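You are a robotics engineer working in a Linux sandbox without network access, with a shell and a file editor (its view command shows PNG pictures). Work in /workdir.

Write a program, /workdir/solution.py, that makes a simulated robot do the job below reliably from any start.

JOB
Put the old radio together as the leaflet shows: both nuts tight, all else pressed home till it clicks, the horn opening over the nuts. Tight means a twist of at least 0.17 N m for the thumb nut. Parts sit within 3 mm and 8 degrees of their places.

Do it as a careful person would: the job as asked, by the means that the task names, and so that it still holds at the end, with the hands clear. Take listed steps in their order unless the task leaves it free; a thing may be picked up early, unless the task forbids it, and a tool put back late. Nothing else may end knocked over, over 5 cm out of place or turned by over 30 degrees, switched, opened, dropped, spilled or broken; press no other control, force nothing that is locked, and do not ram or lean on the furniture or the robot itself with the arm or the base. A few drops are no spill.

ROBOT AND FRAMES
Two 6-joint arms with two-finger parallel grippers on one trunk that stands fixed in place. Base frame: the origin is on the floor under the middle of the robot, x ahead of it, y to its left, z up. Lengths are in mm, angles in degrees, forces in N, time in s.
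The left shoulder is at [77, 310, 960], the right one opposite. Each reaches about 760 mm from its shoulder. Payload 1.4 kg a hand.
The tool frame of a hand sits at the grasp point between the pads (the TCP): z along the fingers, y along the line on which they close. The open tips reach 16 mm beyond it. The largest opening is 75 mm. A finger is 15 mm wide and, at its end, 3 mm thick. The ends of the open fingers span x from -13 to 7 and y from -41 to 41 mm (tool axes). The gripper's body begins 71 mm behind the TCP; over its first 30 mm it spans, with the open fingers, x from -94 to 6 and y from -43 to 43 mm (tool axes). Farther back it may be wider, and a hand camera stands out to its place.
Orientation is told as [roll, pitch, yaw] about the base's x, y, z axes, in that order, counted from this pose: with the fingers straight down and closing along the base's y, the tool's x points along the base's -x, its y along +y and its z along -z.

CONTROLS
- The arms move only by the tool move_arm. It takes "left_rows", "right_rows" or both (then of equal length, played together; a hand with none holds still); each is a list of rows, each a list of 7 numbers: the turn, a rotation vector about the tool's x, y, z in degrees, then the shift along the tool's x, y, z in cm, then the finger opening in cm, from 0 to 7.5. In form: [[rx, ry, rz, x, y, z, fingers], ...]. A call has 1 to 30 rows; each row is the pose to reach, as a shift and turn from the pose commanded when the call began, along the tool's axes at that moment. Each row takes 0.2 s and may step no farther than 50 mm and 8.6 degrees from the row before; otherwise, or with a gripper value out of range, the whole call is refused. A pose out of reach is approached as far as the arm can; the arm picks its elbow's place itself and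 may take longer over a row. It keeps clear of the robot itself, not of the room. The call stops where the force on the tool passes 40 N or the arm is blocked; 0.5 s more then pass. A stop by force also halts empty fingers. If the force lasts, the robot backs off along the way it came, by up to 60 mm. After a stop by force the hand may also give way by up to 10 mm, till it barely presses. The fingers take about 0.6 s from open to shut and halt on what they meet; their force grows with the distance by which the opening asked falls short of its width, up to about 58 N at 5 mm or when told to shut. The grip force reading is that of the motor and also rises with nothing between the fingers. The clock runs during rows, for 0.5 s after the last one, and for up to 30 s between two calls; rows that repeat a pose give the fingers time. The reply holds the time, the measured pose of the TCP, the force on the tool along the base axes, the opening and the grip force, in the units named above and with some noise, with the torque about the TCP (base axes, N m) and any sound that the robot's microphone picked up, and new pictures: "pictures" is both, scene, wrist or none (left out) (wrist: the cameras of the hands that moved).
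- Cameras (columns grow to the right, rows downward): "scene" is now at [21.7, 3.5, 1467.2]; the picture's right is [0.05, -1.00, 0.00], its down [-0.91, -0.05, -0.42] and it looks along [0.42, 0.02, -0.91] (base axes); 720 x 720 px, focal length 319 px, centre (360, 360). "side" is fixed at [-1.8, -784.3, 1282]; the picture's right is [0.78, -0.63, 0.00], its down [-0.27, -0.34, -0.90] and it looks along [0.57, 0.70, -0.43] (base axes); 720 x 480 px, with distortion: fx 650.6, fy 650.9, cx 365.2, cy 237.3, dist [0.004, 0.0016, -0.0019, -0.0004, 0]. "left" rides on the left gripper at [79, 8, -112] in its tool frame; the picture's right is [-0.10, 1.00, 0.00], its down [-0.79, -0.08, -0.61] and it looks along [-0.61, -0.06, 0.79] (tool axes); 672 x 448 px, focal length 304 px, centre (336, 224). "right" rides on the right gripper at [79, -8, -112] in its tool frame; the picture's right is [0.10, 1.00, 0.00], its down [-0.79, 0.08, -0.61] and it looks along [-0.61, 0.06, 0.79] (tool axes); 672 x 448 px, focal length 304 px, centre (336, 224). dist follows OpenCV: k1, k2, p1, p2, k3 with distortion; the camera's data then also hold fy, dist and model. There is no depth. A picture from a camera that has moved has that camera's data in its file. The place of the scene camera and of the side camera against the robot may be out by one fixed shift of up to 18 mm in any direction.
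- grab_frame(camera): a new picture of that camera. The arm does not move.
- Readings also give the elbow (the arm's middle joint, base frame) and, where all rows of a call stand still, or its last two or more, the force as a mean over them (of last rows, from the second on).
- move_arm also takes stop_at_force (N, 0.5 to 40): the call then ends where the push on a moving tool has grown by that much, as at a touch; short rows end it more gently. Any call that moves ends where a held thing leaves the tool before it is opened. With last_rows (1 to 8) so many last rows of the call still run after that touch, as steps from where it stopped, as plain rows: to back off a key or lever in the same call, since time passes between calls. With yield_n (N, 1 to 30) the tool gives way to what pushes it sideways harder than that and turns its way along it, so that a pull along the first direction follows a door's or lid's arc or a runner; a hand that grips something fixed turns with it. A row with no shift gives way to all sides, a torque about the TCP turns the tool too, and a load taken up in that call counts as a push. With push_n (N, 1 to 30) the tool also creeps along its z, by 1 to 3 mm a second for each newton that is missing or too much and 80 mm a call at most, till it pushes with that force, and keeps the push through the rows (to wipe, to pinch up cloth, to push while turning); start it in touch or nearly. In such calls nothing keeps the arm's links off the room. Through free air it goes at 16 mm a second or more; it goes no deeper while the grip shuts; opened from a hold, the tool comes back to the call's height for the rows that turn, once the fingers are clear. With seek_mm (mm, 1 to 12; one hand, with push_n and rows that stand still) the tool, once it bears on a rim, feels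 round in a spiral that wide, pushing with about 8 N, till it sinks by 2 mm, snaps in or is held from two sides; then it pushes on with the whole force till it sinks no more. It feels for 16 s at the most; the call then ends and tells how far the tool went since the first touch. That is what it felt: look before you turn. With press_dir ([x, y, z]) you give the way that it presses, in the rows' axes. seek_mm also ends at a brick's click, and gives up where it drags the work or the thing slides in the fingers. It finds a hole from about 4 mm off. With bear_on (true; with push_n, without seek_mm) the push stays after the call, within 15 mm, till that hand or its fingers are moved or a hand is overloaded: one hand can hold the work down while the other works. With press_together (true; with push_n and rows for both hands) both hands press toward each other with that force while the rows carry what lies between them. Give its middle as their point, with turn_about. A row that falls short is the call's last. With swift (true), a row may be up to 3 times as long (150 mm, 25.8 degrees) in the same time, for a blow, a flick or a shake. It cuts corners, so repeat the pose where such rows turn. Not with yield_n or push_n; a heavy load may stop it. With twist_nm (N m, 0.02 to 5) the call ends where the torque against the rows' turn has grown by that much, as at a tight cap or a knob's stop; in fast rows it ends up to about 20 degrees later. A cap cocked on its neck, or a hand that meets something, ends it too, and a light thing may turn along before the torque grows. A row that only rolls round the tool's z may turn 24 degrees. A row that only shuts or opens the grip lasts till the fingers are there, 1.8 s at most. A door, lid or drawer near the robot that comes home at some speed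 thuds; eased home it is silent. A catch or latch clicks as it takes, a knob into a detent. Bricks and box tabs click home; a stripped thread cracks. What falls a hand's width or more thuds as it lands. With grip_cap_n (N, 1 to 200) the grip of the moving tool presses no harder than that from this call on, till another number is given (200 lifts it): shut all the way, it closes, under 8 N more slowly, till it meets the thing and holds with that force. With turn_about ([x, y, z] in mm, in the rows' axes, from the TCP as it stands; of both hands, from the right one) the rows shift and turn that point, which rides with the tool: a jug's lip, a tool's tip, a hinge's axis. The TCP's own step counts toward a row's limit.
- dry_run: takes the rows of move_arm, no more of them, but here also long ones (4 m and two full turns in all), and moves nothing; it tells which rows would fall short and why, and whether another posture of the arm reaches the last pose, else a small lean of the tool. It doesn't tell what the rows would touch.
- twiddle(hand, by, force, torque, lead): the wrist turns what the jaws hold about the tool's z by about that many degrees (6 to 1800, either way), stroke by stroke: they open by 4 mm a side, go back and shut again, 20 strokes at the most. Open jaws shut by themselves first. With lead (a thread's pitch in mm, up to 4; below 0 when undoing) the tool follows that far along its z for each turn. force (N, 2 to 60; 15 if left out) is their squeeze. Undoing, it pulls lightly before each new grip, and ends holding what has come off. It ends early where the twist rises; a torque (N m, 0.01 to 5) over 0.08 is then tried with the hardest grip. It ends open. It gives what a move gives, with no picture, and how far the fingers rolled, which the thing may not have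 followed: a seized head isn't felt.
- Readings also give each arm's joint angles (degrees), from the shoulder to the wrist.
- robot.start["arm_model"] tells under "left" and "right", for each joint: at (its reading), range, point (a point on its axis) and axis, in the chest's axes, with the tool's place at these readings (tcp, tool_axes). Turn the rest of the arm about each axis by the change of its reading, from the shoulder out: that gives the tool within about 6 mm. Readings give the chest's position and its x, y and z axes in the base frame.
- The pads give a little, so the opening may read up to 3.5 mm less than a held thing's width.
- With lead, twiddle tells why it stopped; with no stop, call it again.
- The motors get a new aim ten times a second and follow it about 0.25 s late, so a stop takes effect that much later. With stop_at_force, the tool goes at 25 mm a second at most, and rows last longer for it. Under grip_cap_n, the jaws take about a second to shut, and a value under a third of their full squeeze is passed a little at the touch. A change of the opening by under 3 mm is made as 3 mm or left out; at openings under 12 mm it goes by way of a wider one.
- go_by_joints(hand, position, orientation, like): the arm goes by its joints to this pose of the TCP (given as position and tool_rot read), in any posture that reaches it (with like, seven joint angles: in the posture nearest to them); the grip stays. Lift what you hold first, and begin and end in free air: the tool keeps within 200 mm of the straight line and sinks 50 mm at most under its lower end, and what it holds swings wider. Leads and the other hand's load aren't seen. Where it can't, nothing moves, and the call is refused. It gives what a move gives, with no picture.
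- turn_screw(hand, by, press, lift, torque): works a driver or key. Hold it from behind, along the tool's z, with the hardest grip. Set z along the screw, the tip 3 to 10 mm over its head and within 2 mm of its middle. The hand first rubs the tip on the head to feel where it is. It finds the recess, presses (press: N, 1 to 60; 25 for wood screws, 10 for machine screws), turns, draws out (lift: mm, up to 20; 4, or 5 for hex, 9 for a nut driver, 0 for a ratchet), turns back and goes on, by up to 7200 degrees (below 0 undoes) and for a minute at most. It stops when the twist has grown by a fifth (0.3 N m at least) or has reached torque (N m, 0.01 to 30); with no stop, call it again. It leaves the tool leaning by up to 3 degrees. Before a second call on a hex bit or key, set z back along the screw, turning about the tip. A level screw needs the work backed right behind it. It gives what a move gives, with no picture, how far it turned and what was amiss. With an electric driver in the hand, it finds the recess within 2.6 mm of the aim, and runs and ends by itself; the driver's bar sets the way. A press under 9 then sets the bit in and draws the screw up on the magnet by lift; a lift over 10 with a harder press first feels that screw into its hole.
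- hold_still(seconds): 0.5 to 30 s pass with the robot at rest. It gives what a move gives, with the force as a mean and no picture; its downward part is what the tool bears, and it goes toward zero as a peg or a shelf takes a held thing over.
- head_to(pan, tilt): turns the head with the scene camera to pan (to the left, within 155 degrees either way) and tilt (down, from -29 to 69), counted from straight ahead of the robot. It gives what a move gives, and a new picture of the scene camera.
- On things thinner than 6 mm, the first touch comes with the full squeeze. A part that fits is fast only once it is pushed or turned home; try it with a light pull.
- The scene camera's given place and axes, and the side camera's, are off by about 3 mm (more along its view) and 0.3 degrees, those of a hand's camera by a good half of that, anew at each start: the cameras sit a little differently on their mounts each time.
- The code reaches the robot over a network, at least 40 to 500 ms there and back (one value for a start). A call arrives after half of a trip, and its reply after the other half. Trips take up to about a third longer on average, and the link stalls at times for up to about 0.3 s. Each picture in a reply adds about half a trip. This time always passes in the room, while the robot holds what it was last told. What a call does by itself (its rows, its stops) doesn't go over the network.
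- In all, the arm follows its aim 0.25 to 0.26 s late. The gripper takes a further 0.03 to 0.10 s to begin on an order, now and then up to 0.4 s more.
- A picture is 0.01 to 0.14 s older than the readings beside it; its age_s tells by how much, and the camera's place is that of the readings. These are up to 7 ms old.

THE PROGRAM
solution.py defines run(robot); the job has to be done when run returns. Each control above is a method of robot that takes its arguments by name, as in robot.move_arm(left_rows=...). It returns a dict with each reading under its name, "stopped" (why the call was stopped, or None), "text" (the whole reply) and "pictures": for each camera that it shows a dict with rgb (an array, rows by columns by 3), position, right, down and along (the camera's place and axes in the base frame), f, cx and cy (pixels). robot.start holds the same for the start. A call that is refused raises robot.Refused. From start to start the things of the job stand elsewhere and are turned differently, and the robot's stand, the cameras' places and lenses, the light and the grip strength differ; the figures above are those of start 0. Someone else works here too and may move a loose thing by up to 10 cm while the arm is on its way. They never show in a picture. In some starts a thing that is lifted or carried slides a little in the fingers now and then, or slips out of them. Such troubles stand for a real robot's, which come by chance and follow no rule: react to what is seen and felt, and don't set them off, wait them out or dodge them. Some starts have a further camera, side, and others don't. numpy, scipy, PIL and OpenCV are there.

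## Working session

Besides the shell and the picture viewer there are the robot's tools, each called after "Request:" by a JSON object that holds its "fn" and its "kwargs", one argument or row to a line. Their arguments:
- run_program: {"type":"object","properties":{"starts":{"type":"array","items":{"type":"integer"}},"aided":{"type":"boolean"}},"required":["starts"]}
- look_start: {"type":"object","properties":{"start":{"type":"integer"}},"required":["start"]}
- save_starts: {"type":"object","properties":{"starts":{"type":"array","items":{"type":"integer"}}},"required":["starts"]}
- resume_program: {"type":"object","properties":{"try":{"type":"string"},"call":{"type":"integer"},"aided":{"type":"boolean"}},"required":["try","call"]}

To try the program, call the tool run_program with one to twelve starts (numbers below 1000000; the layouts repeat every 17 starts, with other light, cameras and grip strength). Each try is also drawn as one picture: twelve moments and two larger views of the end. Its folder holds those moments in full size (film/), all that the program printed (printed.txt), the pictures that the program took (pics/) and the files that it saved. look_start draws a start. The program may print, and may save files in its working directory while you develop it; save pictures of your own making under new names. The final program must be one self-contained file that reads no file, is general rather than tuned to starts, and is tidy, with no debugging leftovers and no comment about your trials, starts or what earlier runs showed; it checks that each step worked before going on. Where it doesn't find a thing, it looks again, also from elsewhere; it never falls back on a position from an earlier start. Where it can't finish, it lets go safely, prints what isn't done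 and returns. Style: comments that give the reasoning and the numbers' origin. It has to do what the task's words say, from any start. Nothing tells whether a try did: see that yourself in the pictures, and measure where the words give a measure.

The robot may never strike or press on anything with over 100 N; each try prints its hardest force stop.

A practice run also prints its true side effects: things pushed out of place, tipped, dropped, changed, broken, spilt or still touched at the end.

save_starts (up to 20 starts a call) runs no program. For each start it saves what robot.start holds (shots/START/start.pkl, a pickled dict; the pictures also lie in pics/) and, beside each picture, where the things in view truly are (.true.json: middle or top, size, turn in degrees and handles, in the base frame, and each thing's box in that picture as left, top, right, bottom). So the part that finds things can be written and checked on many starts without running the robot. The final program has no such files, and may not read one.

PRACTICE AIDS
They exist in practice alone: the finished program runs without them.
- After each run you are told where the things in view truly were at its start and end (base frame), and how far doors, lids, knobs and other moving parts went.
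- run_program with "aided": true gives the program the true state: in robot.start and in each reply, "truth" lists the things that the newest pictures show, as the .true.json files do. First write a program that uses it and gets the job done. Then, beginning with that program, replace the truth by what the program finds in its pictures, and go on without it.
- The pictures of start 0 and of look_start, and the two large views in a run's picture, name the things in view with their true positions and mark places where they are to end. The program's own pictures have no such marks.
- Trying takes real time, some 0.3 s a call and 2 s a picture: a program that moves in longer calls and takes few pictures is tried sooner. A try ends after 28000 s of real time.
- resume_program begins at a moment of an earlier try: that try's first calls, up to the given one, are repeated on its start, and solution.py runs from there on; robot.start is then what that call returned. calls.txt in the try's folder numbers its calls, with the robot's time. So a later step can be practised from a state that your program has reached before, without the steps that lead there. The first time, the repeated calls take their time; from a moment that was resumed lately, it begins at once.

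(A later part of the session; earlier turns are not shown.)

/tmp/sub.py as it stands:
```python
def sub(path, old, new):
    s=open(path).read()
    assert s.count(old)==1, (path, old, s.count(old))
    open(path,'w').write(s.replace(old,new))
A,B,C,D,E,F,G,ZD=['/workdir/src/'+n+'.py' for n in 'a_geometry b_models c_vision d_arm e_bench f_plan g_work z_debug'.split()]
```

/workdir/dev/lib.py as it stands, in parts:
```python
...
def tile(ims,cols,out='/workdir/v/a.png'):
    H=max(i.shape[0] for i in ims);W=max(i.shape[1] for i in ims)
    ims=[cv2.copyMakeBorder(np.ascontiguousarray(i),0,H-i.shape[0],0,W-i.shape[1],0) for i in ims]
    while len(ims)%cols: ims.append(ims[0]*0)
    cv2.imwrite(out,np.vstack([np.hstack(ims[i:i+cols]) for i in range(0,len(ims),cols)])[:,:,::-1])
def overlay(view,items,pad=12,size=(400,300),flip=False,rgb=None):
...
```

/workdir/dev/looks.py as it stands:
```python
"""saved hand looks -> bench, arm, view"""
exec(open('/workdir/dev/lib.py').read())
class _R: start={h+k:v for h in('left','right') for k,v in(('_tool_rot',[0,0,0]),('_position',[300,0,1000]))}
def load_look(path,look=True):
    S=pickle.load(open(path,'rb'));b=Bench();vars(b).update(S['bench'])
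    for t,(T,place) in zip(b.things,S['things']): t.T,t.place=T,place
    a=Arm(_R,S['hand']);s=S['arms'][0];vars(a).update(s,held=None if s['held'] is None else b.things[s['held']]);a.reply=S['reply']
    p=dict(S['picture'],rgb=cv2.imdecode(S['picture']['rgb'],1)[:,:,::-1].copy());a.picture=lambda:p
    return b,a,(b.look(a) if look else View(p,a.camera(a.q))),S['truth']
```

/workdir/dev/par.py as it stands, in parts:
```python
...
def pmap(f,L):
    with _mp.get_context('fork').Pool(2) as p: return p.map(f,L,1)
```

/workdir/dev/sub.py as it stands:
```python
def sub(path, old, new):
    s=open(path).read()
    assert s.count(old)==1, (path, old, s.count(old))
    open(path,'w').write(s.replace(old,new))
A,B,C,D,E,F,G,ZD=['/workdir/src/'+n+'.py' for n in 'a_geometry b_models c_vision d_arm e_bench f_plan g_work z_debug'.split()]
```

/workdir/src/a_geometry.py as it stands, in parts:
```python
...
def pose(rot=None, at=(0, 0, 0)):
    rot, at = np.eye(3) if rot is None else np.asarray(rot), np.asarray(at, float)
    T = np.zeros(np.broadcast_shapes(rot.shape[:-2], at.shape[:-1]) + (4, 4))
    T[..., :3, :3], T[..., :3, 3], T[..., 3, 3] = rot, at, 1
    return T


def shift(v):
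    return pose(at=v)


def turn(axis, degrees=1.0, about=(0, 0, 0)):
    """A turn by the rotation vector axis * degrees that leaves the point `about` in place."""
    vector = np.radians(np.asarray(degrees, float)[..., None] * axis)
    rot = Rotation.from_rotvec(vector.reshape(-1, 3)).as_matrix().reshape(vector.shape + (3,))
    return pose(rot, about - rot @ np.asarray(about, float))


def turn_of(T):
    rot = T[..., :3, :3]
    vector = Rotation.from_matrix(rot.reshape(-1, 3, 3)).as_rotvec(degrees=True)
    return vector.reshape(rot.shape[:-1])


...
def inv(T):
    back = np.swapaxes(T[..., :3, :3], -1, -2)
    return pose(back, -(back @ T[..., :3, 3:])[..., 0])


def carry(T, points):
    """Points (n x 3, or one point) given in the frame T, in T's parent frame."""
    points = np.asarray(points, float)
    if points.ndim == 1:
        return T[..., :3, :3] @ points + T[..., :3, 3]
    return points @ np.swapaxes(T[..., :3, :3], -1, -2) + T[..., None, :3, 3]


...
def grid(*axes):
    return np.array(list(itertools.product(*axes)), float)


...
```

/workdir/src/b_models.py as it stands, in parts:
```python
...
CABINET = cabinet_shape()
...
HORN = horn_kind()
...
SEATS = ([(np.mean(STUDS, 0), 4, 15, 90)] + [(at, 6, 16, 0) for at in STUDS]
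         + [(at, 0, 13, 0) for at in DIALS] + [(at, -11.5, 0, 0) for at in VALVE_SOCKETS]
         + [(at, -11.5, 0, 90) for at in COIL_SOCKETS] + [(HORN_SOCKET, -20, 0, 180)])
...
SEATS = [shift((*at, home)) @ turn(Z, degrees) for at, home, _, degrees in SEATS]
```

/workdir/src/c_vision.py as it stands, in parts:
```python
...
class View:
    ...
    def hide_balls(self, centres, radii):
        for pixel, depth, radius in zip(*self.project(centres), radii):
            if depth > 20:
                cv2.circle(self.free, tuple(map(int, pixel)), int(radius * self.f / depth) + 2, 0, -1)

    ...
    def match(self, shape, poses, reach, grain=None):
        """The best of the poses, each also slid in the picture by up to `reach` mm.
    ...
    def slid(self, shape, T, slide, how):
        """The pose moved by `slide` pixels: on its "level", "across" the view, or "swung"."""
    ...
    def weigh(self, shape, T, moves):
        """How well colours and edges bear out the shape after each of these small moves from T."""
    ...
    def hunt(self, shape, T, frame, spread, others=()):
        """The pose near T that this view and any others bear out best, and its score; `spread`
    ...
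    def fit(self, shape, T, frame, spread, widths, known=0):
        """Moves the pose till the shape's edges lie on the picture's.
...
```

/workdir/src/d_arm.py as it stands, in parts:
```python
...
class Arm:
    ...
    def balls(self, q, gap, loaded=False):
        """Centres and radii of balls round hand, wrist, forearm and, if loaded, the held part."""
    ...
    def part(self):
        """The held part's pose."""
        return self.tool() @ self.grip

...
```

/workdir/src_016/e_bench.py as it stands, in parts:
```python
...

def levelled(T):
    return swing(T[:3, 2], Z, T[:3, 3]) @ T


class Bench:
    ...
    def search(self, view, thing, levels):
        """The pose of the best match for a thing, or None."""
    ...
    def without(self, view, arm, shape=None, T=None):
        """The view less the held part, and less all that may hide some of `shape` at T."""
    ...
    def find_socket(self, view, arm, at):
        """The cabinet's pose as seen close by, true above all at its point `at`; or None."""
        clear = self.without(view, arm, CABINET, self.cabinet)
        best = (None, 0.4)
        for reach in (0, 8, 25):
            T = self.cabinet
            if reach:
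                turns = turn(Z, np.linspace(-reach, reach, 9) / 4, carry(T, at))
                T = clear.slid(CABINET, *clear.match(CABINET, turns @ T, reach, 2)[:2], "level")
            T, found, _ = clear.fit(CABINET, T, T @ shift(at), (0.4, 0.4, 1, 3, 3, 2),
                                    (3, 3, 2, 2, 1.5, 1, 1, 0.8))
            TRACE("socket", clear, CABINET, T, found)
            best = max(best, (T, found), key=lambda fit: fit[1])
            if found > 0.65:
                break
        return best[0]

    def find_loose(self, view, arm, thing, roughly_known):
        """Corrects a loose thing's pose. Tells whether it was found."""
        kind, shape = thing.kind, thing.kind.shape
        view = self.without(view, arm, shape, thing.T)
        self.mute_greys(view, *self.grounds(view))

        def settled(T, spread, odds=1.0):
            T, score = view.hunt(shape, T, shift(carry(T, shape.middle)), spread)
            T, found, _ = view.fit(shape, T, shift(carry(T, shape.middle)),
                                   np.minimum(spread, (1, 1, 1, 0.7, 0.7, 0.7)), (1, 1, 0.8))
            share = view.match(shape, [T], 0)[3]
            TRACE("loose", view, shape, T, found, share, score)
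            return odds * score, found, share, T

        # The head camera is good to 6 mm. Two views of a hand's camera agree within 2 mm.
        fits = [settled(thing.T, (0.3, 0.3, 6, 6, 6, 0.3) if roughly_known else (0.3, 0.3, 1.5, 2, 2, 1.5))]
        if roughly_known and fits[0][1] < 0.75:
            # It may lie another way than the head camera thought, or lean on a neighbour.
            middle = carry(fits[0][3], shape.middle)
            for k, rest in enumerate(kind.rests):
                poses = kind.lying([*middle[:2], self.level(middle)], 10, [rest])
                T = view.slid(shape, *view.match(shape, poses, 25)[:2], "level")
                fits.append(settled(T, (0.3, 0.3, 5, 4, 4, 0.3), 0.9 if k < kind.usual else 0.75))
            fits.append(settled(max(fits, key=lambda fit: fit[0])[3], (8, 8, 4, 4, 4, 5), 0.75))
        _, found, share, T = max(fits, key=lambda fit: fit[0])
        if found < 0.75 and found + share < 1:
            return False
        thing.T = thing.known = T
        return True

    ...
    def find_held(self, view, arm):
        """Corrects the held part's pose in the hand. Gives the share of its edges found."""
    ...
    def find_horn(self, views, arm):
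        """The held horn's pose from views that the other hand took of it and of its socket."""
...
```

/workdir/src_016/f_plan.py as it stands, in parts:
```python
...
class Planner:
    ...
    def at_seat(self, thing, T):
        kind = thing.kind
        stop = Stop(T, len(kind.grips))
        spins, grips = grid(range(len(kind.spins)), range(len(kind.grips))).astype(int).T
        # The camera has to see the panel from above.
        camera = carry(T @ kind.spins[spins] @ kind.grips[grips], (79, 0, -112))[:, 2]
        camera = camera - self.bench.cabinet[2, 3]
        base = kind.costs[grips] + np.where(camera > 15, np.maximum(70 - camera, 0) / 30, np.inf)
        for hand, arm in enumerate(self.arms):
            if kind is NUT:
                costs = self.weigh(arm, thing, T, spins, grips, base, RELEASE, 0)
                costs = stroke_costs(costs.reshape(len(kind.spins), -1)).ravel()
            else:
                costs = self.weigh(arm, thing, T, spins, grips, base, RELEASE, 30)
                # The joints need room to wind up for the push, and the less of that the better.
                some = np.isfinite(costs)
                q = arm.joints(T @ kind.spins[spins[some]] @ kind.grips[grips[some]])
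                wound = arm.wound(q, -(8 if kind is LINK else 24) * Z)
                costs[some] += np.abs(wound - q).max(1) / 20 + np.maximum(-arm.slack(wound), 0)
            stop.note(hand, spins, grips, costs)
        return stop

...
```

View /workdir/v/a.png

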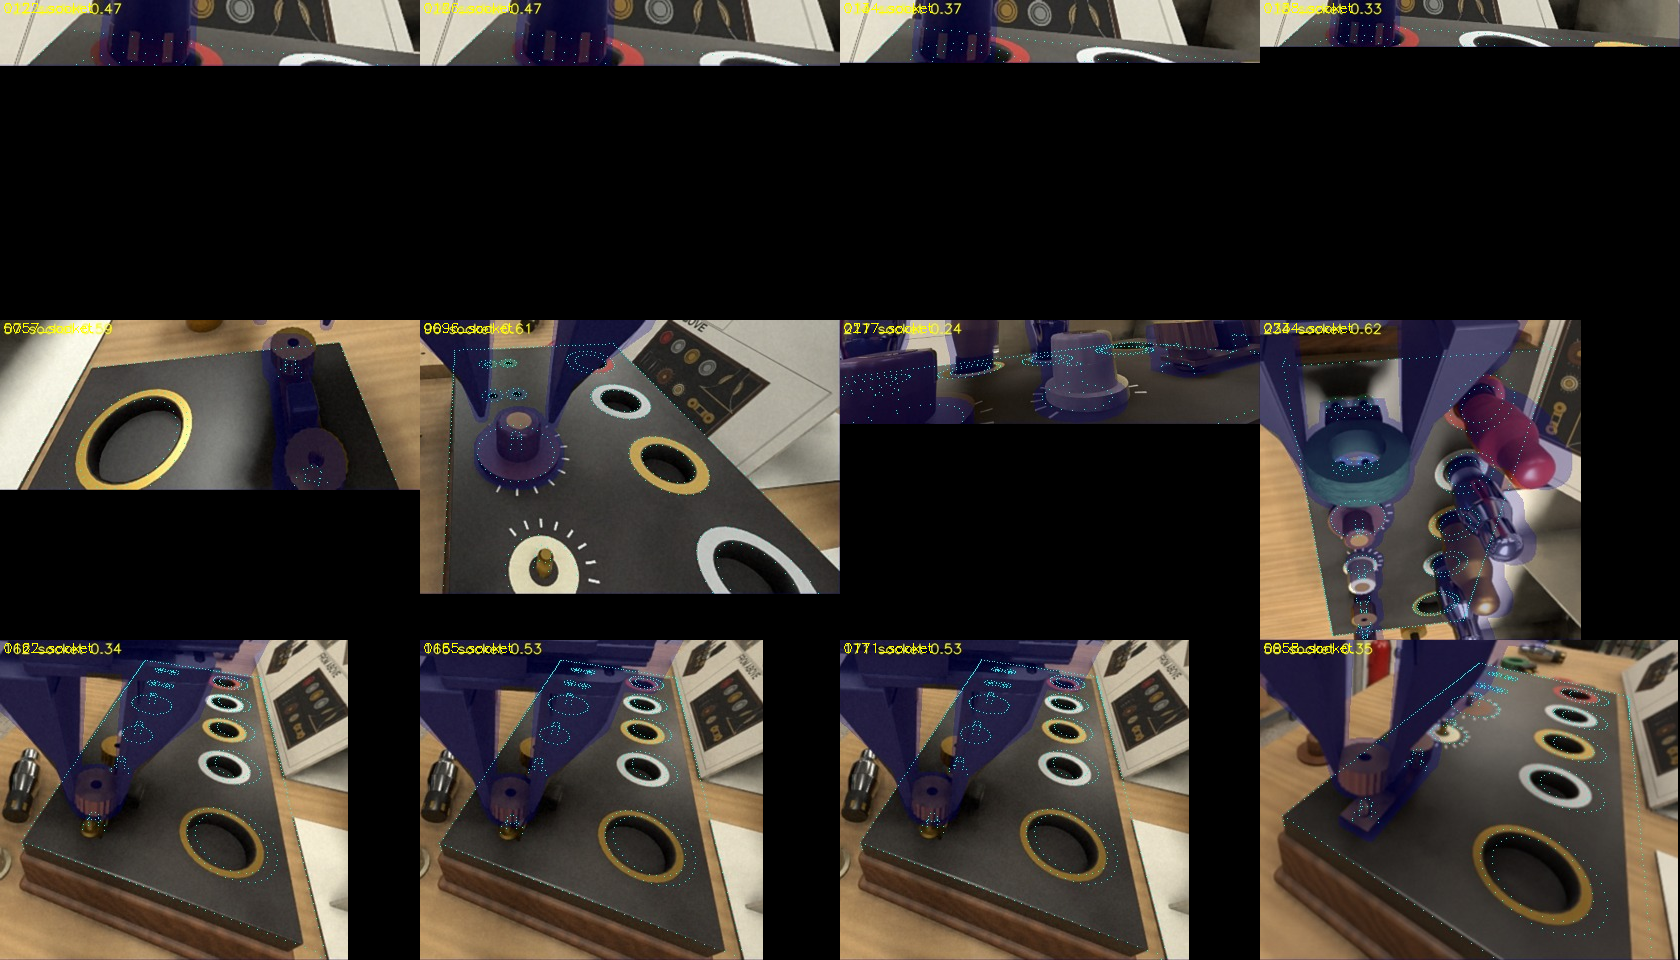

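```bash
cd /workdir; cat dev/par.py; cat > dev/t26.py <<'EOF'
import os;os.environ['OMP_NUM_THREADS']='1';os.environ['OPENBLAS_NUM_THREADS']='1'
exec(open('/workdir/dev/looks.py').read());from par import pmap
import re
jobs=[]
for s in (0,3,5,8):
    d='runs/016_start%d'%s;step=look=None;seen=set()
    for l in open(d+'/log.txt'):
        w=l.split()
        if 'STEP' in l: step=int(w[2])
        if re.search(r' look \d+',l): look=int(w[2])
        if ' socket #' in l and look not in seen and step<11:
            seen.add(look);jobs.append((d,step,look,float(w[3])))
def one(j):
    d,step,look,f0=j
    b,a,v,_=load_look('%s/looks/%04d.pkl'%(d,look))
    at=SEATS[step][:3,3]
    if a.held: b.find_held(v,a)
    t0=time.time();T0=b.find_socket(v,a,at);t1=time.time()
    clear=b.without(v,a,CABINET,b.cabinet);frame=b.cabinet@shift(at)
    out=[]
    for k in (1,2.5):
        T,sc=clear.hunt(CABINET,b.cabinet,frame,k*np.array((0.5,0.5,0.7,3,3,2)))
        T,found,W=clear.fit(CABINET,T,T@shift(at),(0.4,0.4,1,3,3,2),(2,1.5,1,1,0.8))
        out.append((T,found,clear.weigh(CABINET,T,pose()[None])[0]))
    t2=time.time()
    C=np.linalg.inv(W+np.diag(1/np.array((0.4,0.4,1,3,3,2))**2))
    s0=clear.weigh(CABINET,T0,pose()[None])[0] if T0 is not None else 0
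    T0=b.cabinet if T0 is None else T0
    print(d[-6:],step,look,'f0 %.2f old %s s %.0f'%(f0,carry(T0,at)-carry(b.cabinet,at),s0),*['| %s f %.2f s %.0f'%(carry(T,at)-carry(T0,at),f,s) for T,f,s in out],'sd',np.sqrt(np.diag(C))[3:],'%.1f %.1f'%(t1-t0,t2-t1),flush=True)
np.set_printoptions(precision=1)
pmap(one,[j for k,j in enumerate(jobs) if j[3]<0.72 or k%12==0])
EOF
python dev/t26.py 2>&1 | sort | cut -c1-200
```

```text
import multiprocessing as _mp
def pmap(f,L):
    with _mp.get_context('fork').Pool(2) as p: return p.map(f,L,1)
start0 0 44 f0 0.87 old [-0.6 -1.4 -0.2] s 2639 | [ 0.1 -0.  -0.1] f 0.87 s 2584 | [ 0.1 -0.  -0.1] f 0.86 s 2653 sd [0.2 0.1 0.2] 0.1 0.6
start0 1 167 f0 0.77 old [-1.3  1.5  0.6] s 1923 | [-0.1  0.1 -0.1] f 0.76 s 1951 | [-0.1  0.  -0.1] f 0.77 s 1942 sd [0.1 0.1 0.2] 0.1 0.6
start0 1 89 f0 0.70 old [-3.2  1.3 -0.7] s 2092 | [-0.2  0.3 -0.4] f 0.81 s 2074 | [-0.2  0.3 -0.3] f 0.81 s 2130 sd [0.1 0.1 0.2] 0.1 0.6
start0 2 664 f0 0.78 old [-2.3 -1.1 -0.7] s 3061 | [-0.1  0.4 -0.3] f 0.82 s 3045 | [-0.   0.5 -0.3] f 0.80 s 2988 sd [0.2 0.2 0.2] 0.1 0.6
start0 3 830 f0 0.88 old [-0.9  1.6  2.3] s 2309 | [-0. -0.  0.] f 0.88 s 2292 | [ 36.4  -3.7 -29.1] f 0.20 s 2085 sd [0.2 0.2 0.2] 0.1 0.6
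start0 5 876 f0 0.47 old [-1.2  2.5 -0.1] s 15 | [ 5.1 -5.3  5.5] f 0.85 s 69 | [ 5.5 -5.1  5.2] f 0.83 s 66 sd [0.5 0.1 0.1] 0.4 0.7
start0 5 878 f0 0.47 old [-1.3  3.6 -0.8] s 17 | [ 4.8 -5.7  5.8] f 0.79 s 74 | [ 5.7 -5.5  5.5] f 0.81 s 75 sd [0.5 0.1 0.1] 0.4 0.8
start0 5 880 f0 0.49 old [-1.7  3.9 -1. ] s 19 | [ 6.  -5.1  5.1] f 0.84 s 65 | [ 4.7 -5.5  5.5] f 0.85 s 70 sd [0.5 0.1 0.1] 0.4 0.8
start0 5 887 f0 0.37 old [ 1.4 -0.6  2.2] s 24 | [ 1.5 -1.2  1.9] f 0.83 s 72 | [ 1.7 -1.2  1.9] f 0.86 s 84 sd [0.4 0.1 0.1] 0.4 0.8
start0 5 889 f0 0.33 old [0. 0. 0.] s 0 | [ 3.7 -2.9  4.2] f 0.79 s 85 | [ 3.3 -2.8  4.2] f 0.82 s 87 sd [0.4 0.1 0.1] 0.4 0.8
start0 5 922 f0 0.81 old [ 0.  -3.2 -0.1] s 1853 | [ 0.  -0.5 -0. ] f 0.79 s 1841 | [-0.  -0.1  0. ] f 0.80 s 1873 sd [0.1 0.3 0.2] 0.1 0.6
start0 7 1016 f0 0.88 old [-0.6 -1.4  0.6] s 473 | [ 0. -0. -0.] f 0.86 s 454 | [ 82.8 -38.9  -6.9] f 0.17 s 553 sd [0.2 0.1 0.1] 0.1 0.8
start3 0 47 f0 0.92 old [-0.7 -0.2 -0.5] s 2564 | [ 0.   0.1 -0. ] f 0.91 s 2598 | [ 0.5  1.2 -1.5] f 0.61 s 2827 sd [0.1 0.2 0.3] 0.1 0.6
start3 1 176 f0 0.82 old [-1.2 -0.3 -0.5] s 1811 | [-0.1  0.8 -0.4] f 0.86 s 1788 | [-0.1  0.8 -0.4] f 0.86 s 1841 sd [0.1 0.2 0.2] 0.1 0.8
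start3 10 662 f0 0.87 old [-0.8 -1.6 -0.6] s 387 | [  4.  -16.4   2.1] f 0.24 s 323 | [ -5.  -44.9  -2.7] f 0.32 s 381 sd [0.1 0.4 0.1] 0.1 0.9
start3 2 212 f0 0.35 old [-3.4  1.6 -1.2] s 2611 | [-0.1  0.3 -0.4] f 0.86 s 2726 | [-0.1  0.2 -0.4] f 0.87 s 2733 sd [0.1 0.2 0.2] 0.3 0.6
start3 3 346 f0 0.90 old [-2.3 -0.7 -1.1] s 2943 | [-0.  0.  0.] f 0.92 s 2962 | [ 0.  0. -0.] f 0.92 s 2919 sd [0.1 0.1 0.1] 0.1 0.7
start3 6 428 f0 0.94 old [-1.6  2.8  1.2] s 67 | [-0.5 -0.   0.2] f 0.95 s 69 | [ 3.  -6.7 -0.7] f 0.53 s 43 sd [1.2 0.7 0.6] 0.1 0.8
start3 7 480 f0 0.96 old [-1.5  1.2 -3.4] s 738 | [-0.1  0.1 -0.1] f 0.95 s 741 | [-4.   2.7 -5.8] f 0.65 s 857 sd [0.3 0.2 0.4] 0.1 0.7
start3 7 546 f0 0.87 old [-1.7 -0.7  1.5] s 413 | [11.3 -2.5 -2.5] f 0.56 s 333 | [ 32.  -15.7  -0.1] f 0.24 s 267 sd [0.3 0.2 0.1] 0.1 1.3
start5 1 87 f0 0.79 old [-0.7  0.2 -0. ] s 1747 | [-0.   0.  -0.2] f 0.78 s 1752 | [-0.   0.  -0.1] f 0.79 s 1756 sd [0.1 0.2 0.2] 0.1 0.6
start5 10 1096 f0 0.71 old [-1.9 -1.9 -1.3] s 1085 | [-0.1 -0.5 -0.1] f 0.71 s 1142 | [ -8.1 -49.1 -15.9] f 0.17 s 945 sd [0.1 0.3 0.1] 0.1 0.8
start5 2 208 f0 0.59 old [-2.7 -1.1  0.1] s 153 | [-0.1 -0.9 -0.8] f 0.77 s 169 | [-0.2 -1.6 -1.4] f 0.69 s 180 sd [0.1 0.2 0.2] 0.4 0.8
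start5 2 303 f0 0.80 old [-3.7 -1.9  0.3] s 2729 | [ 5.3  3.2 -4.5] f 0.63 s 3137 | [ 5.   3.1 -4.3] f 0.64 s 3100 sd [0.2 0.2 0.3] 0.1 0.6
start5 2 665 f0 0.80 old [-5.3 -2.1  0.7] s 2782 | [ 4.7  3.3 -4.8] f 0.67 s 2996 | [ 5.4  5.5 -7.4] f 0.58 s 3122 sd [0.2 0.2 0.3] 0.1 0.6
start5 3 828 f0 0.69 old [-2.5  0.9  2.1] s 864 | [ 0.8  0.7 -1.5] f 0.72 s 1015 | [ 0.8  0.7 -1.6] f 0.72 s 981 sd [0.1 0.1 0.2] 0.1 1.3
start5 3 830 f0 0.69 old [-1.9 -0.7  2.2] s 821 | [ 0.7  0.5 -1. ] f 0.67 s 931 | [ 0.7  0.5 -0.9] f 0.67 s 930 sd [0.1 0.1 0.2] 0.1 1.1
start5 3 833 f0 0.68 old [-3.2  0.2  0.2] s 836 | [ 0.6  0.5 -0.8] f 0.66 s 899 | [ 0.7  0.6 -0.8] f 0.66 s 905 sd [0.1 0.1 0.2] 0.1 1.1
start5 3 836 f0 0.70 old [-1.8 -0.6  1.2] s 958 | [ 0.   0.1 -0.1] f 0.70 s 950 | [ 0.   0.1 -0.1] f 0.69 s 941 sd [0.1 0.1 0.2] 0.1 1.0
start5 3 846 f0 0.61 old [-1.9 -0.9  3.2] s 919 | [ 1.4  1.  -2.1] f 0.75 s 1141 | [ 1.4  1.1 -2.1] f 0.75 s 1111 sd [0.1 0.2 0.2] 0.4 0.9
start5 4 861 f0 0.89 old [-2.  -0.2  0.5] s 2003 | [ 0. -0. -0.] f 0.89 s 2029 | [ 0.  -0.  -0.1] f 0.89 s 2011 sd [0.1 0.2 0.1] 0.1 0.6
start5 5 918 f0 0.93 old [-2.   0.4 -0.3] s 1890 | [-0.2 -0.1 -0.6] f 0.92 s 1954 | [-0.3 -0.2 -1. ] f 0.90 s 1975 sd [0.1 0.1 0.3] 0.1 0.6
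start5 7 979 f0 0.69 old [ 1.9 -1.5  1.7] s 204 | [-1.8 -0.1  0.6] f 0.78 s 217 | [ 9.9 -2.5 -1.8] f 0.51 s 208 sd [0.3 0.2 0.1] 0.1 1.1
start5 8 1021 f0 0.78 old [-1.7 -1.7  2.5] s 169 | [-0.4 -0.   0.1] f 0.76 s 160 | [20.8 -1.7 -0. ] f 0.19 s 90 sd [0.3 0.2 0.1] 0.1 0.8
start5 8 1034 f0 0.24 old [0. 0. 0.] s 0 | [11.3 -7.2  1.8] f 0.32 s 147 | [ 14.9 -19.8  -0.8] f 0.15 s 114 sd [0.3 0.2 0.1] 0.4 1.0
start5 9 1054 f0 0.62 old [-4.6 -2.4 -0.7] s 937 | [ 0.2 -0.4 -1. ] f 0.87 s 855 | [ 0.1 -0.4 -1.7] f 0.82 s 842 sd [0.2 0.2 0.3] 0.6 0.6
start5 9 1058 f0 0.63 old [-2.5  0.6  7.4] s 899 | [-1.5 -3.5 -8.5] f 0.80 s 925 | [ -0.2  -5.  -11.6] f 0.69 s 1024 sd [0.3 0.2 0.5] 0.5 0.6
start5 9 1062 f0 0.62 old [-1.7  1.7  6.3] s 901 | [-2.1 -3.8 -9.2] f 0.88 s 916 | [ -1.8  -4.4 -11. ] f 0.74 s 918 sd [0.2 0.2 0.3] 0.5 0.6
start8 1 194 f0 0.79 old [-1.3  0.3 -1.9] s 2103 | [-0.  -0.  -0.1] f 0.80 s 2101 | [-0.  -0.  -0.1] f 0.81 s 2104 sd [0.1 0.2 0.2] 0.1 0.7
start8 10 822 f0 0.89 old [-2.3 -0.3  0.8] s 651 | [  5.8 -20.3  -1.2] f 0.23 s 606 | [ 17.5 -37.9  -5.2] f 0.28 s 735 sd [0.3 0.6 0.3] 0.1 0.7
start8 2 511 f0 0.34 old [-3.7  1.8 -2.8] s 3209 | [0.2 0.1 0. ] f 0.87 s 3283 | [ 0.1  0.2 -0.3] f 0.86 s 3231 sd [0.1 0.1 0.2] 0.2 0.6
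start8 2 513 f0 0.53 old [-3.2 -0.7 -2.9] s 3106 | [ 0.1  0.1 -0.1] f 0.89 s 2995 | [ 0.2  0.1 -0.1] f 0.87 s 3021 sd [0.1 0.1 0.2] 0.3 0.6
start8 2 515 f0 0.55 old [-3.3 -1.  -3.9] s 3002 | [ 0.1  0.1 -0.1] f 0.88 s 3048 | [ 0.1  0.3 -0.2] f 0.83 s 3010 sd [0.1 0.1 0.2] 0.2 0.6
start8 2 517 f0 0.53 old [-3.7 -1.7 -4.1] s 2971 | [ 0.1  0.2 -0.1] f 0.85 s 3106 | [0.3 0.1 0. ] f 0.88 s 2935 sd [0.1 0.1 0.2] 1.1 0.6
start8 2 526 f0 0.69 old [-3.1 -0.6 -1.3] s 424 | [ 0.1 -0.2 -0.2] f 0.70 s 419 | [ 0.1 -0.2 -0.2] f 0.69 s 431 sd [0.1 0.2 0.2] 0.1 1.1
start8 2 528 f0 0.89 old [-3.9  1.6 -2.1] s 2685 | [0.2 0.2 0.1] f 0.89 s 2678 | [ 0.1  0.2 -0.1] f 0.88 s 2728 sd [0.1 0.1 0.2] 0.1 0.6
start8 4 599 f0 0.66 old [-3.9  0.3 -0.8] s 881 | [ 0.9  1.6 -1.2] f 0.70 s 1013 | [ 6.2 59.7  3. ] f 0.15 s 1212 sd [0.1 0.2 0.2] 0.1 0.8
start8 5 624 f0 0.71 old [-1.  -1.5 -0.1] s 1165 | [-0.  -0.1 -0. ] f 0.73 s 1169 | [0.6 0.3 0. ] f 0.38 s 998 sd [0.1 0.3 0.1] 0.1 0.6
start8 5 626 f0 0.71 old [-0.5 -1.2  0.4] s 441 | [-0.   1.  -0.1] f 0.38 s 471 | [-1.1 -2.1  0.9] f 0.34 s 135 sd [0.2 0.4 0.1] 0.1 0.7
start8 5 629 f0 0.71 old [-1.  -1.  -1.5] s 609 | [ 0. -0.  0.] f 0.70 s 589 | [ -1.5 -10.6   2.8] f 0.27 s -27 sd [0.2 0.4 0.1] 0.1 0.6
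start8 5 638 f0 0.69 old [0.2 1.8 0.6] s 1207 | [  4.  -15.2  -3.9] f 0.29 s 828 | [  3.1 -80.5 -18.6] f 0.28 s 788 sd [0.2 0.7 0.2] 0.1 0.6
start8 7 692 f0 0.84 old [-0.6  0.6  0.3] s 812 | [-0.   0.   0.1] f 0.84 s 813 | [-3.6  7.  -8.6] f 0.26 s 775 sd [0.1 0.2 0.1] 0.1 0.6
start8 8 748 f0 0.70 old [-0.9 -0.8  1.7] s 216 | [ 0.1 -0.  -0. ] f 0.70 s 237 | [ 19.8 -15.1 -11. ] f 0.21 s 226 sd [0.1 0.1 0.1] 0.1 1.0
start8 8 765 f0 0.74 old [-0.7 -0.8  2.4] s 434 | [ 0.1  0.  -0. ] f 0.76 s 465 | [ 0.2 -0.1 -0. ] f 0.67 s 369 sd [0.1 0.1 0.1] 0.1 1.0
```

```bash
cd /workdir; python - <<'EOF'
s=open('dev/t26.py').read()
a=s.index("    t0=time.time()");b=s.index("np.set_printoptions")
s=s[:a]+'''    clear=b.without(v,a,CABINET,b.cabinet);frame=b.cabinet@shift(at)
    def fit(T,w=(3, 3, 2, 2, 1.5, 1, 1, 0.8)):
        T,found,W=clear.fit(CABINET,T,T@shift(at),(0.4,0.4,1,3,3,2),w);return found,T
    t0=time.time()
    R=[fit(b.cabinet)]
    R.append(max([fit(shift(o)@b.cabinet) for o in grid(*[(-2.5,2.5)]*3)],key=lambda f:f[0]))
    t1=time.time()
    R.append(fit(clear.hunt(CABINET,b.cabinet,frame,np.array((0.5,0.5,0.7,3,3,2)))[0],(2,1.5,1,1,0.8)))
    best=max(R,key=lambda f:f[0]);R.append(fit(best[1],(1.5,1,1,0.8)))
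    print(d[-6:],step,look,carry(best[1],at)-carry(b.cabinet,at),*['| %s f %.2f'%(carry(T,at)-carry(best[1],at),f) for f,T in R],'%.1f'%(t1-t0),flush=True)
'''+s[b:]
open('dev/t26.py','w').write(s)
EOF
python dev/t26.py 2>&1 | sort | cut -c1-200
```

```text
start0 0 44 [-0.6 -1.4 -0.2] | [-0.  0.  0.] f 0.87 | [0. 0. 0.] f 0.87 | [ 0. -0. -0.] f 0.87 | [-0.   0.   0.1] f 0.87 0.7
start0 1 167 [-1.3  1.5  0.5] | [ 0. -0.  0.] f 0.77 | [0. 0. 0.] f 0.77 | [-0.   0.  -0.1] f 0.76 | [ 0. -0.  0.] f 0.77 0.6
start0 1 89 [-3.4  1.5 -1.1] | [ 0.3 -0.2  0.4] f 0.70 | [0. 0. 0.] f 0.82 | [0.  0.1 0. ] f 0.81 | [0.  0.  0.1] f 0.81 0.6
start0 2 664 [-2.5 -0.7 -1. ] | [ 0.1 -0.4  0.3] f 0.78 | [-0.  -0.1  0.1] f 0.81 | [0. 0. 0.] f 0.82 | [-0.  -0.1  0. ] f 0.83 0.6
start0 3 830 [-0.9  1.6  2.3] | [ 0.  0. -0.] f 0.88 | [0. 0. 0.] f 0.88 | [0. 0. 0.] f 0.88 | [ 0.  0. -0.] f 0.88 0.7
start0 5 876 [ 4.  -2.5  5.1] | [-5.2  5.  -5.2] f 0.50 | [0. 0. 0.] f 0.89 | [-0.1 -0.3  0.3] f 0.85 | [-0.2 -0.1  0.1] f 0.88 0.5
start0 5 878 [ 5.1 -1.6  4.4] | [-6.4  5.2 -5.2] f 0.44 | [0. 0. 0.] f 0.83 | [-1.5 -0.6  0.6] f 0.79 | [-0.6 -0.2  0.3] f 0.80 0.5
start0 5 880 [ 2.7 -1.5  4.4] | [-4.4  5.4 -5.5] f 0.50 | [0. 0. 0.] f 0.85 | [ 1.6  0.3 -0.3] f 0.84 | [-0.1 -0.1  0.1] f 0.85 0.6
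start0 5 887 [ 3.1 -1.7  4. ] | [-5.5  2.2 -2.5] f 0.33 | [0. 0. 0.] f 0.84 | [-0.2 -0.2  0.2] f 0.83 | [-0.1 -0.1  0.1] f 0.85 0.5
start0 5 889 [ 3.1 -2.8  4.2] | [-6.3  5.  -4.7] f 0.32 | [0. 0. 0.] f 0.80 | [ 0.6 -0.1 -0. ] f 0.79 | [ 0.  -0.   0.1] f 0.79 0.6
start0 5 922 [-0.  -3.2 -0.2] | [0.  0.1 0. ] f 0.81 | [0. 0. 0.] f 0.81 | [ 0.  -0.4  0. ] f 0.79 | [ 0. -0.  0.] f 0.80 0.6
start0 7 1016 [-0.6 -1.4  0.6] | [0. 0. 0.] f 0.88 | [-0. -0.  0.] f 0.88 | [ 0. -0. -0.] f 0.86 | [-0.  0.  0.] f 0.88 0.6
start3 0 47 [-0.7 -0.2 -0.5] | [0. 0. 0.] f 0.92 | [ 0.  0. -0.] f 0.91 | [ 0.   0.1 -0. ] f 0.91 | [ 0.1 -0.   0.1] f 0.90 0.6
start3 1 176 [-1.3  0.4 -0.9] | [ 0.1 -0.8  0.4] f 0.82 | [ 0.  -0.7  0.3] f 0.83 | [0. 0. 0.] f 0.86 | [ 0.  -0.3  0.1] f 0.84 0.6
start3 10 662 [-0.8 -1.6 -0.6] | [-0.  0.  0.] f 0.87 | [0. 0. 0.] f 0.89 | [  4.  -16.4   2.1] f 0.24 | [ 0. -0.  0.] f 0.89 0.5
start3 2 212 [-3.4  1.6 -1.2] | [ 3.9 -2.5  4.3] f 0.35 | [0. 0. 0.] f 0.89 | [-0.1  0.3 -0.3] f 0.86 | [0.  0.1 0. ] f 0.88 0.6
start3 3 346 [-2.3 -0.7 -1.2] | [-0.1 -0.   0. ] f 0.91 | [0. 0. 0.] f 0.92 | [-0.1 -0.   0.1] f 0.92 | [-0.1 -0.   0. ] f 0.91 0.6
start3 6 428 [-1.6  2.8  1.2] | [0. 0. 0.] f 0.95 | [-0.7 -0.4  0.4] f 0.95 | [-0.5 -0.   0.2] f 0.95 | [-0.5 -0.   0.2] f 0.95 0.6
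start3 7 480 [-1.5  1.2 -3.3] | [-0.  -0.  -0.1] f 0.96 | [0. 0. 0.] f 0.96 | [-0.1  0.1 -0.2] f 0.95 | [-0.   0.  -0.1] f 0.96 0.6
start3 7 546 [-1.7 -0.7  1.5] | [0. 0. 0.] f 0.88 | [-0.1 -0.   0. ] f 0.87 | [11.3 -2.5 -2.5] f 0.56 | [-0. -0.  0.] f 0.87 0.6
start5 1 87 [-0.7  0.2  0. ] | [ 0. -0. -0.] f 0.79 | [0. 0. 0.] f 0.79 | [-0.   0.  -0.2] f 0.78 | [ 0. -0. -0.] f 0.79 0.6
start5 10 1096 [-2.  -2.1 -1.4] | [0.  0.2 0. ] f 0.71 | [0. 0. 0.] f 0.72 | [-0.  -0.3 -0. ] f 0.71 | [-0.  -0.1 -0. ] f 0.71 0.5
start5 2 208 [-2.9 -2.  -0.7] | [1.4 3.3 3.4] f 0.59 | [0. 0. 0.] f 0.77 | [ 0.  -0.1  0.1] f 0.77 | [0.  0.  0.1] f 0.77 0.6
start5 2 303 [-3.7 -1.9  0.3] | [0. 0. 0.] f 0.80 | [-0.  0. -0.] f 0.80 | [ 5.3  3.2 -4.5] f 0.63 | [ 0.  -0.1  0.1] f 0.80 0.6
start5 2 665 [-5.3 -2.1  0.6] | [0. 0. 0.] f 0.79 | [0. 0. 0.] f 0.80 | [ 4.7  3.3 -4.8] f 0.67 | [ 0.  -0.1  0.2] f 0.80 0.6
start5 3 828 [-1.7  1.6  0.7] | [-0.8 -0.7  1.4] f 0.69 | [0. 0. 0.] f 0.72 | [ 0.   0.  -0.1] f 0.72 | [-0.1 -0.1  0.2] f 0.69 0.6
start5 3 830 [-1.9 -0.7  2.2] | [0. 0. 0.] f 0.70 | [0. 0. 0.] f 0.71 | [ 0.7  0.5 -0.9] f 0.67 | [-0.  -0.   0.1] f 0.70 0.5
start5 3 833 [-3.2  0.1  0.3] | [ 0.   0.  -0.1] f 0.67 | [0. 0. 0.] f 0.69 | [ 0.7  0.6 -0.8] f 0.66 | [-0.   0.   0.1] f 0.68 0.6
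start5 3 836 [-1.8 -0.6  1.2] | [0. 0. 0.] f 0.71 | [-0.  -0.  -0.1] f 0.71 | [ 0.   0.1 -0.1] f 0.70 | [ 0.  -0.   0.1] f 0.70 0.6
start5 3 846 [-0.5  0.1  1.2] | [-1.4 -1.   2.1] f 0.61 | [-0.  -0.1  0.2] f 0.74 | [0. 0. 0.] f 0.75 | [-0.  -0.1  0.2] f 0.75 0.6
start5 4 861 [-2.  -0.2  0.5] | [-0.  0.  0.] f 0.89 | [0. 0. 0.] f 0.90 | [ 0. -0. -0.] f 0.89 | [-0.  0.  0.] f 0.89 0.7
start5 5 918 [-2.   0.4 -0.3] | [0. 0. 0.] f 0.93 | [0.  0.  0.1] f 0.92 | [-0.2 -0.1 -0.6] f 0.92 | [-0.   0.   0.1] f 0.92 0.6
start5 7 979 [ 0.  -1.6  2.3] | [ 1.9  0.1 -0.6] f 0.67 | [0. 0. 0.] f 0.79 | [ 0.1  0.  -0. ] f 0.78 | [ 0.  0. -0.] f 0.78 0.6
start5 8 1021 [-2.  -1.7  2.5] | [ 0.3 -0.  -0.1] f 0.76 | [0. 0. 0.] f 0.76 | [-0.1 -0.   0. ] f 0.76 | [-0.1  0.   0. ] f 0.76 0.5
start5 8 1034 [-2.1 -2.1  3.3] | [ 5.4  3.3 -2.6] f 0.24 | [0. 0. 0.] f 0.69 | [13.4 -5.  -1.5] f 0.32 | [ 0.2 -0.  -0. ] f 0.65 0.5
start5 9 1054 [-4.5 -2.4 -0.7] | [2.1 3.4 8.1] f 0.63 | [0. 0. 0.] f 0.88 | [ 0.1 -0.4 -1.1] f 0.87 | [-0.  -0.  -0.1] f 0.87 0.5
start5 9 1058 [-4.4 -2.6 -0.4] | [1.9 3.2 7.8] f 0.64 | [0. 0. 0.] f 0.89 | [ 0.4 -0.3 -0.6] f 0.80 | [-0.  0.  0.] f 0.88 0.6
start5 9 1062 [-3.8 -2.1 -2.9] | [2.1 3.8 9.2] f 0.61 | [-0.   0.1  0.3] f 0.86 | [0. 0. 0.] f 0.88 | [-0.   0.1  0.3] f 0.86 0.5
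start8 1 194 [-1.4  0.3 -2. ] | [ 0.  -0.1  0.1] f 0.80 | [0. 0. 0.] f 0.81 | [ 0.  -0.1  0. ] f 0.80 | [ 0. -0. -0.] f 0.81 0.7
start8 10 822 [-2.3 -0.3  0.8] | [0. 0. 0.] f 0.89 | [ 0.  -0.1 -0. ] f 0.89 | [  5.8 -20.3  -1.2] f 0.23 | [ 0. -0.  0.] f 0.89 0.5
start8 2 511 [-3.7  1.8 -2.7] | [ 3.4 -4.1  8.4] f 0.34 | [0. 0. 0.] f 0.89 | [ 0.2  0.2 -0.1] f 0.87 | [ 0.   0.1 -0.1] f 0.88 0.6
start8 2 513 [-3.2 -0.7 -2.9] | [ 3.1 -3.1  7. ] f 0.53 | [0. 0. 0.] f 0.90 | [ 0.1  0.1 -0.1] f 0.89 | [0.1 0.  0. ] f 0.90 0.6
start8 2 515 [-3.3 -0.9 -3.9] | [ 3.  -3.1  6.6] f 0.54 | [0. 0. 0.] f 0.88 | [0.1 0.1 0. ] f 0.88 | [0.1 0.  0. ] f 0.89 0.7
start8 2 517 [-3.6 -1.6 -4.1] | [ 2.9 -3.1  6.5] f 0.53 | [0. 0. 0.] f 0.90 | [ 0.1  0.2 -0.1] f 0.85 | [0.1 0.  0. ] f 0.89 0.7
start8 2 526 [-3.1 -0.6 -1.3] | [0. 0. 0.] f 0.71 | [-0.  -0.1 -0.1] f 0.71 | [ 0.1 -0.2 -0.2] f 0.70 | [0.  0.  0.1] f 0.70 0.5
start8 2 528 [-3.9  1.6 -2.2] | [ 0.  -0.   0.1] f 0.89 | [0. 0. 0.] f 0.89 | [0.2 0.1 0.2] f 0.89 | [ 0.  0. -0.] f 0.89 0.7
start8 4 599 [-4.1  1.2 -1.1] | [ 0.2 -0.9  0.4] f 0.65 | [0. 0. 0.] f 0.75 | [ 1.1  0.6 -0.9] f 0.70 | [ 0.  -0.   0.1] f 0.75 0.6
start8 5 624 [-1.  -1.5 -0.1] | [0.  0.1 0. ] f 0.71 | [ 0.   0.1 -0. ] f 0.66 | [0. 0. 0.] f 0.73 | [-0. -0. -0.] f 0.72 0.6
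start8 5 626 [-0.5 -1.4  0.4] | [ 0.   0.2 -0. ] f 0.72 | [0. 0. 0.] f 0.72 | [ 0.   1.2 -0.1] f 0.38 | [ 0.   0.1 -0. ] f 0.73 0.5
start8 5 629 [-0.9 -1.1 -1.5] | [-0.   0.1  0. ] f 0.72 | [0. 0. 0.] f 0.72 | [-0.   0.1  0. ] f 0.70 | [ 0. -0. -0.] f 0.74 0.6
start8 5 638 [0.2 1.8 0.6] | [0. 0. 0.] f 0.70 | [-0.2  1.   0.2] f 0.68 | [  4.  -15.2  -3.9] f 0.29 | [ 0.  -0.2 -0.1] f 0.70 0.6
start8 7 692 [-0.6  0.6  0.3] | [0. 0. 0.] f 0.84 | [-0. -0. -0.] f 0.84 | [-0.   0.   0.1] f 0.84 | [ 0.  0. -0.] f 0.84 0.6
start8 8 748 [-0.9 -0.8  1.8] | [ 0.  0. -0.] f 0.70 | [0. 0. 0.] f 0.72 | [ 0.1  0.  -0.1] f 0.70 | [-0.  0. -0.] f 0.70 0.5
start8 8 765 [-0.7 -0.8  2.4] | [ 0.1 -0.  -0.1] f 0.73 | [0. 0. 0.] f 0.77 | [ 0.1  0.  -0.1] f 0.76 | [-0.  0.  0.] f 0.77 0.6
```

```bash
cd /workdir; cat > /tmp/e3.py <<'EOF'
exec(open('/workdir/dev/sub.py').read())
s=open(E).read()
a=s.index("        best = (None, 0.4)\n");b=s.index("    def find_loose")
s=s[:a]+'''
        def settled(T):
            T, found, _ = clear.fit(CABINET, T, T @ shift(at), (0.4, 0.4, 1, 3, 3, 2),
                                    (3, 3, 2, 2, 1.5, 1, 1, 0.8))
            return found, T

        # The arm is good to 5 mm, and a ring's inner edge is only that far from its outer one.
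        fits = [settled(self.cabinet)]
        if fits[0][0] < 0.86:
            fits += [settled(T) for T in shift(grid(*[(-2.5, 2.5)] * 3)) @ self.cabinet]
        for reach in (8, 25):
            if best_of(fits)[0] < 0.6:
                turns = turn(Z, np.linspace(-reach, reach, 9) / 4, carry(self.cabinet, at))
                T, slide = clear.match(CABINET, turns @ self.cabinet, reach, 2)[:2]
                fits.append(settled(clear.slid(CABINET, T, slide, "level")))
        found, T = best_of(fits)
        TRACE("socket", clear, CABINET, T, found)
        return T if found > 0.5 else None

'''+s[b:]
s=s.replace("max(fits, key=lambda fit: fit[0])","best_of(fits)")
s=s.replace('''def levelled(T):''','''def best_of(fits):
    return max(fits, key=lambda fit: fit[0])


def levelled(T):''')
open(E,'w').write(s)
sub(F,'''        camera = carry(T @ kind.spins[spins] @ kind.grips[grips], (79, 0, -112))[:, 2]
        camera = camera - self.bench.cabinet[2, 3]
        base = kind.costs[grips] + np.where(camera > 15, np.maximum(70 - camera, 0) / 30, np.inf)
''','''        camera = T @ kind.spins[spins] @ kind.grips[grips] @ self.arms[0].mount
        height = camera[:, 2, 3] - self.bench.cabinet[2, 3]
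        base = kind.costs[grips] + np.where(height > 15, np.maximum(70 - height, 0) / 30, np.inf)
        if kind is not HORN:
            # The picture ends 36 degrees from its middle, and the socket should lie well in it.
            _, down, along = carry(inv(camera), T[:3, 3]).T
            base += np.maximum(np.degrees(np.arctan2(np.abs(down), along)) - 26, 0) / 3
''')
EOF
python /tmp/e3.py; cat > dev/t27.py <<'EOF'
import os;os.environ['OMP_NUM_THREADS']='1';os.environ['OPENBLAS_NUM_THREADS']='1'
exec(open('/workdir/dev/looks.py').read());from par import pmap
import re
def pairs(d):
    out=[];step=look=None;socks=[];heldlook=None
    for l in open(d+'/log.txt'):
        w=l.split()
        if 'STEP' in l: step=int(w[2])
        if re.search(r' look \d+',l): look=int(w[2])
        if step==11 or step is None:
            if ' held #' in l: heldlook=look
            if ' socket #' in l and look not in socks: socks.append(look)
            if ' horn #' in l and len(socks)>=2: out.append((d,heldlook,socks[-2:]));socks=[]
    return out
def setup(j):
    d,hl,ls=j
    b,arm,v,_=load_look('%s/looks/%04d.pkl'%(d,hl));b.find_held(v,arm)
    place=SEATS[11];socket=carry(b.cabinet,(*place[:2,3],0));views=[]
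    for l in ls:
        _,other,view,truth=load_look('%s/looks/%04d.pkl'%(d,l));arm.reply=other.reply
        view.hide_balls(*arm.balls(arm.q, arm.opening))
        cabinet=b.find_socket(b.without(view,arm),other,place[:3,3])
        view=b.without(view,other,HORN.shape,shift(socket+5*Z-HORN.shape.middle))
        view.T=b.cabinet@inv(cabinet)@view.T;views.append(view)
    return b,arm,views,truth
LAST=[]
def TRACE(*a):
    if a[0]=='horn': LAST.append(a)
def one(j):
    b,arm,views,truth=setup(j);LAST[:]=[];t0=time.time()
    frees=[v.free.copy() for v in views]
    T=b.find_horn(views,arm);dt=time.time()-t0
    Tl=LAST[-1][3]
    print(j[0][-6:],j[2],'found',np.array([a[4] for a in LAST]),'moved',Tl[:3,3]-arm.part[:3,3],turn_of(Tl@inv(arm.part)),'ok' if T is not None else 'NONE','%.1fs'%dt,flush=True)
    for v,f in zip(views,frees): v.free=f
    return [overlay(v,[(HORN.shape,Tl)],size=(270,330),flip=True) for v in views]
if __name__=='__main__':
    np.set_printoptions(precision=2)
    J=sum([pairs(d) for d in sys.argv[1:]],[])
    R=pmap(one,J);tile(sum(R,[])[:32],8)
EOF
python dev/t27.py runs/016_start{0,5,8}
```

```text
start0 [1171, 1173] found [0.47 0.47 0.3  0.3 ] moved [-3.06 -1.44  0.33] [-1.56  1.2   0.86] ok 0.4s
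start0 [1167, 1169] found [0.71 0.71 0.84 0.84] moved [-1.14 -3.13 -0.2 ] [-0.64  1.49 -1.67] ok 0.4s
start5 [1126, 1128] found [0.51 0.51 0.83 0.83] moved [-2.29 -0.31  0.53] [1.8  0.52 3.51] ok 0.4s
start5 [1148, 1150] found [0.63 0.63 0.91 0.91] moved [-4.57  1.15  1.64] [0.55 1.43 2.27] ok 0.4s
start5 [1152, 1154] found [0.43 0.43 0.98 0.98] moved [-5.38  3.11  0.96] [1.33 1.8  0.09] ok 0.3s
start5 [1156, 1158] found [0.2  0.2  0.35 0.35] moved [-12.54   7.01   1.13] [ 3.36  4.94 -0.16] ok 0.4s
start5 [1178, 1180] found [0.74 0.74 0.88 0.88] moved [-1.36 -0.1  -0.05] [-0.51  0.56 -0.12] ok 0.3s
start5 [1182, 1184] found [0.76 0.76 0.87 0.87] moved [-1.13  0.5   0.76] [-0.87  0.35  0.58] ok 0.3s
start8 [857, 859] found [0.62 0.62 0.86 0.86] moved [ 0.77 -1.4   2.16] [-0.59 -0.05 -0.07] ok 0.4s
start8 [861, 863] found [0.5  0.5  0.78 0.78] moved [-0.53  0.66  2.44] [-1.52  0.63 -0.55] ok 0.4s
start8 [884, 886] found [0.56 0.56 0.84 0.84] moved [-0.4  -1.64  1.38] [-0.57  0.36 -0.67] ok 0.5s
start8 [888, 890] found [0.26 0.26 0.91 0.91] moved [-2.02  1.07  1.49] [-0.58 -0.16 -0.01] ok 0.4s
start8 [911, 913] found [0.6  0.6  0.85 0.85] moved [ 3.12 -4.94  1.3 ] [-1.77 -0.5  -3.64] ok 0.3s
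start8 [915, 917] found [0.57 0.57 0.83 0.83] moved [ 2.74 -2.85  1.03] [-1.8  -1.39 -0.6 ] ok 0.3s
start8 [919, 921] found [0.51 0.51 0.76 0.76] moved [ 2.78 -5.59  1.39] [-3.25 -0.93 -1.47] ok 0.3s
```

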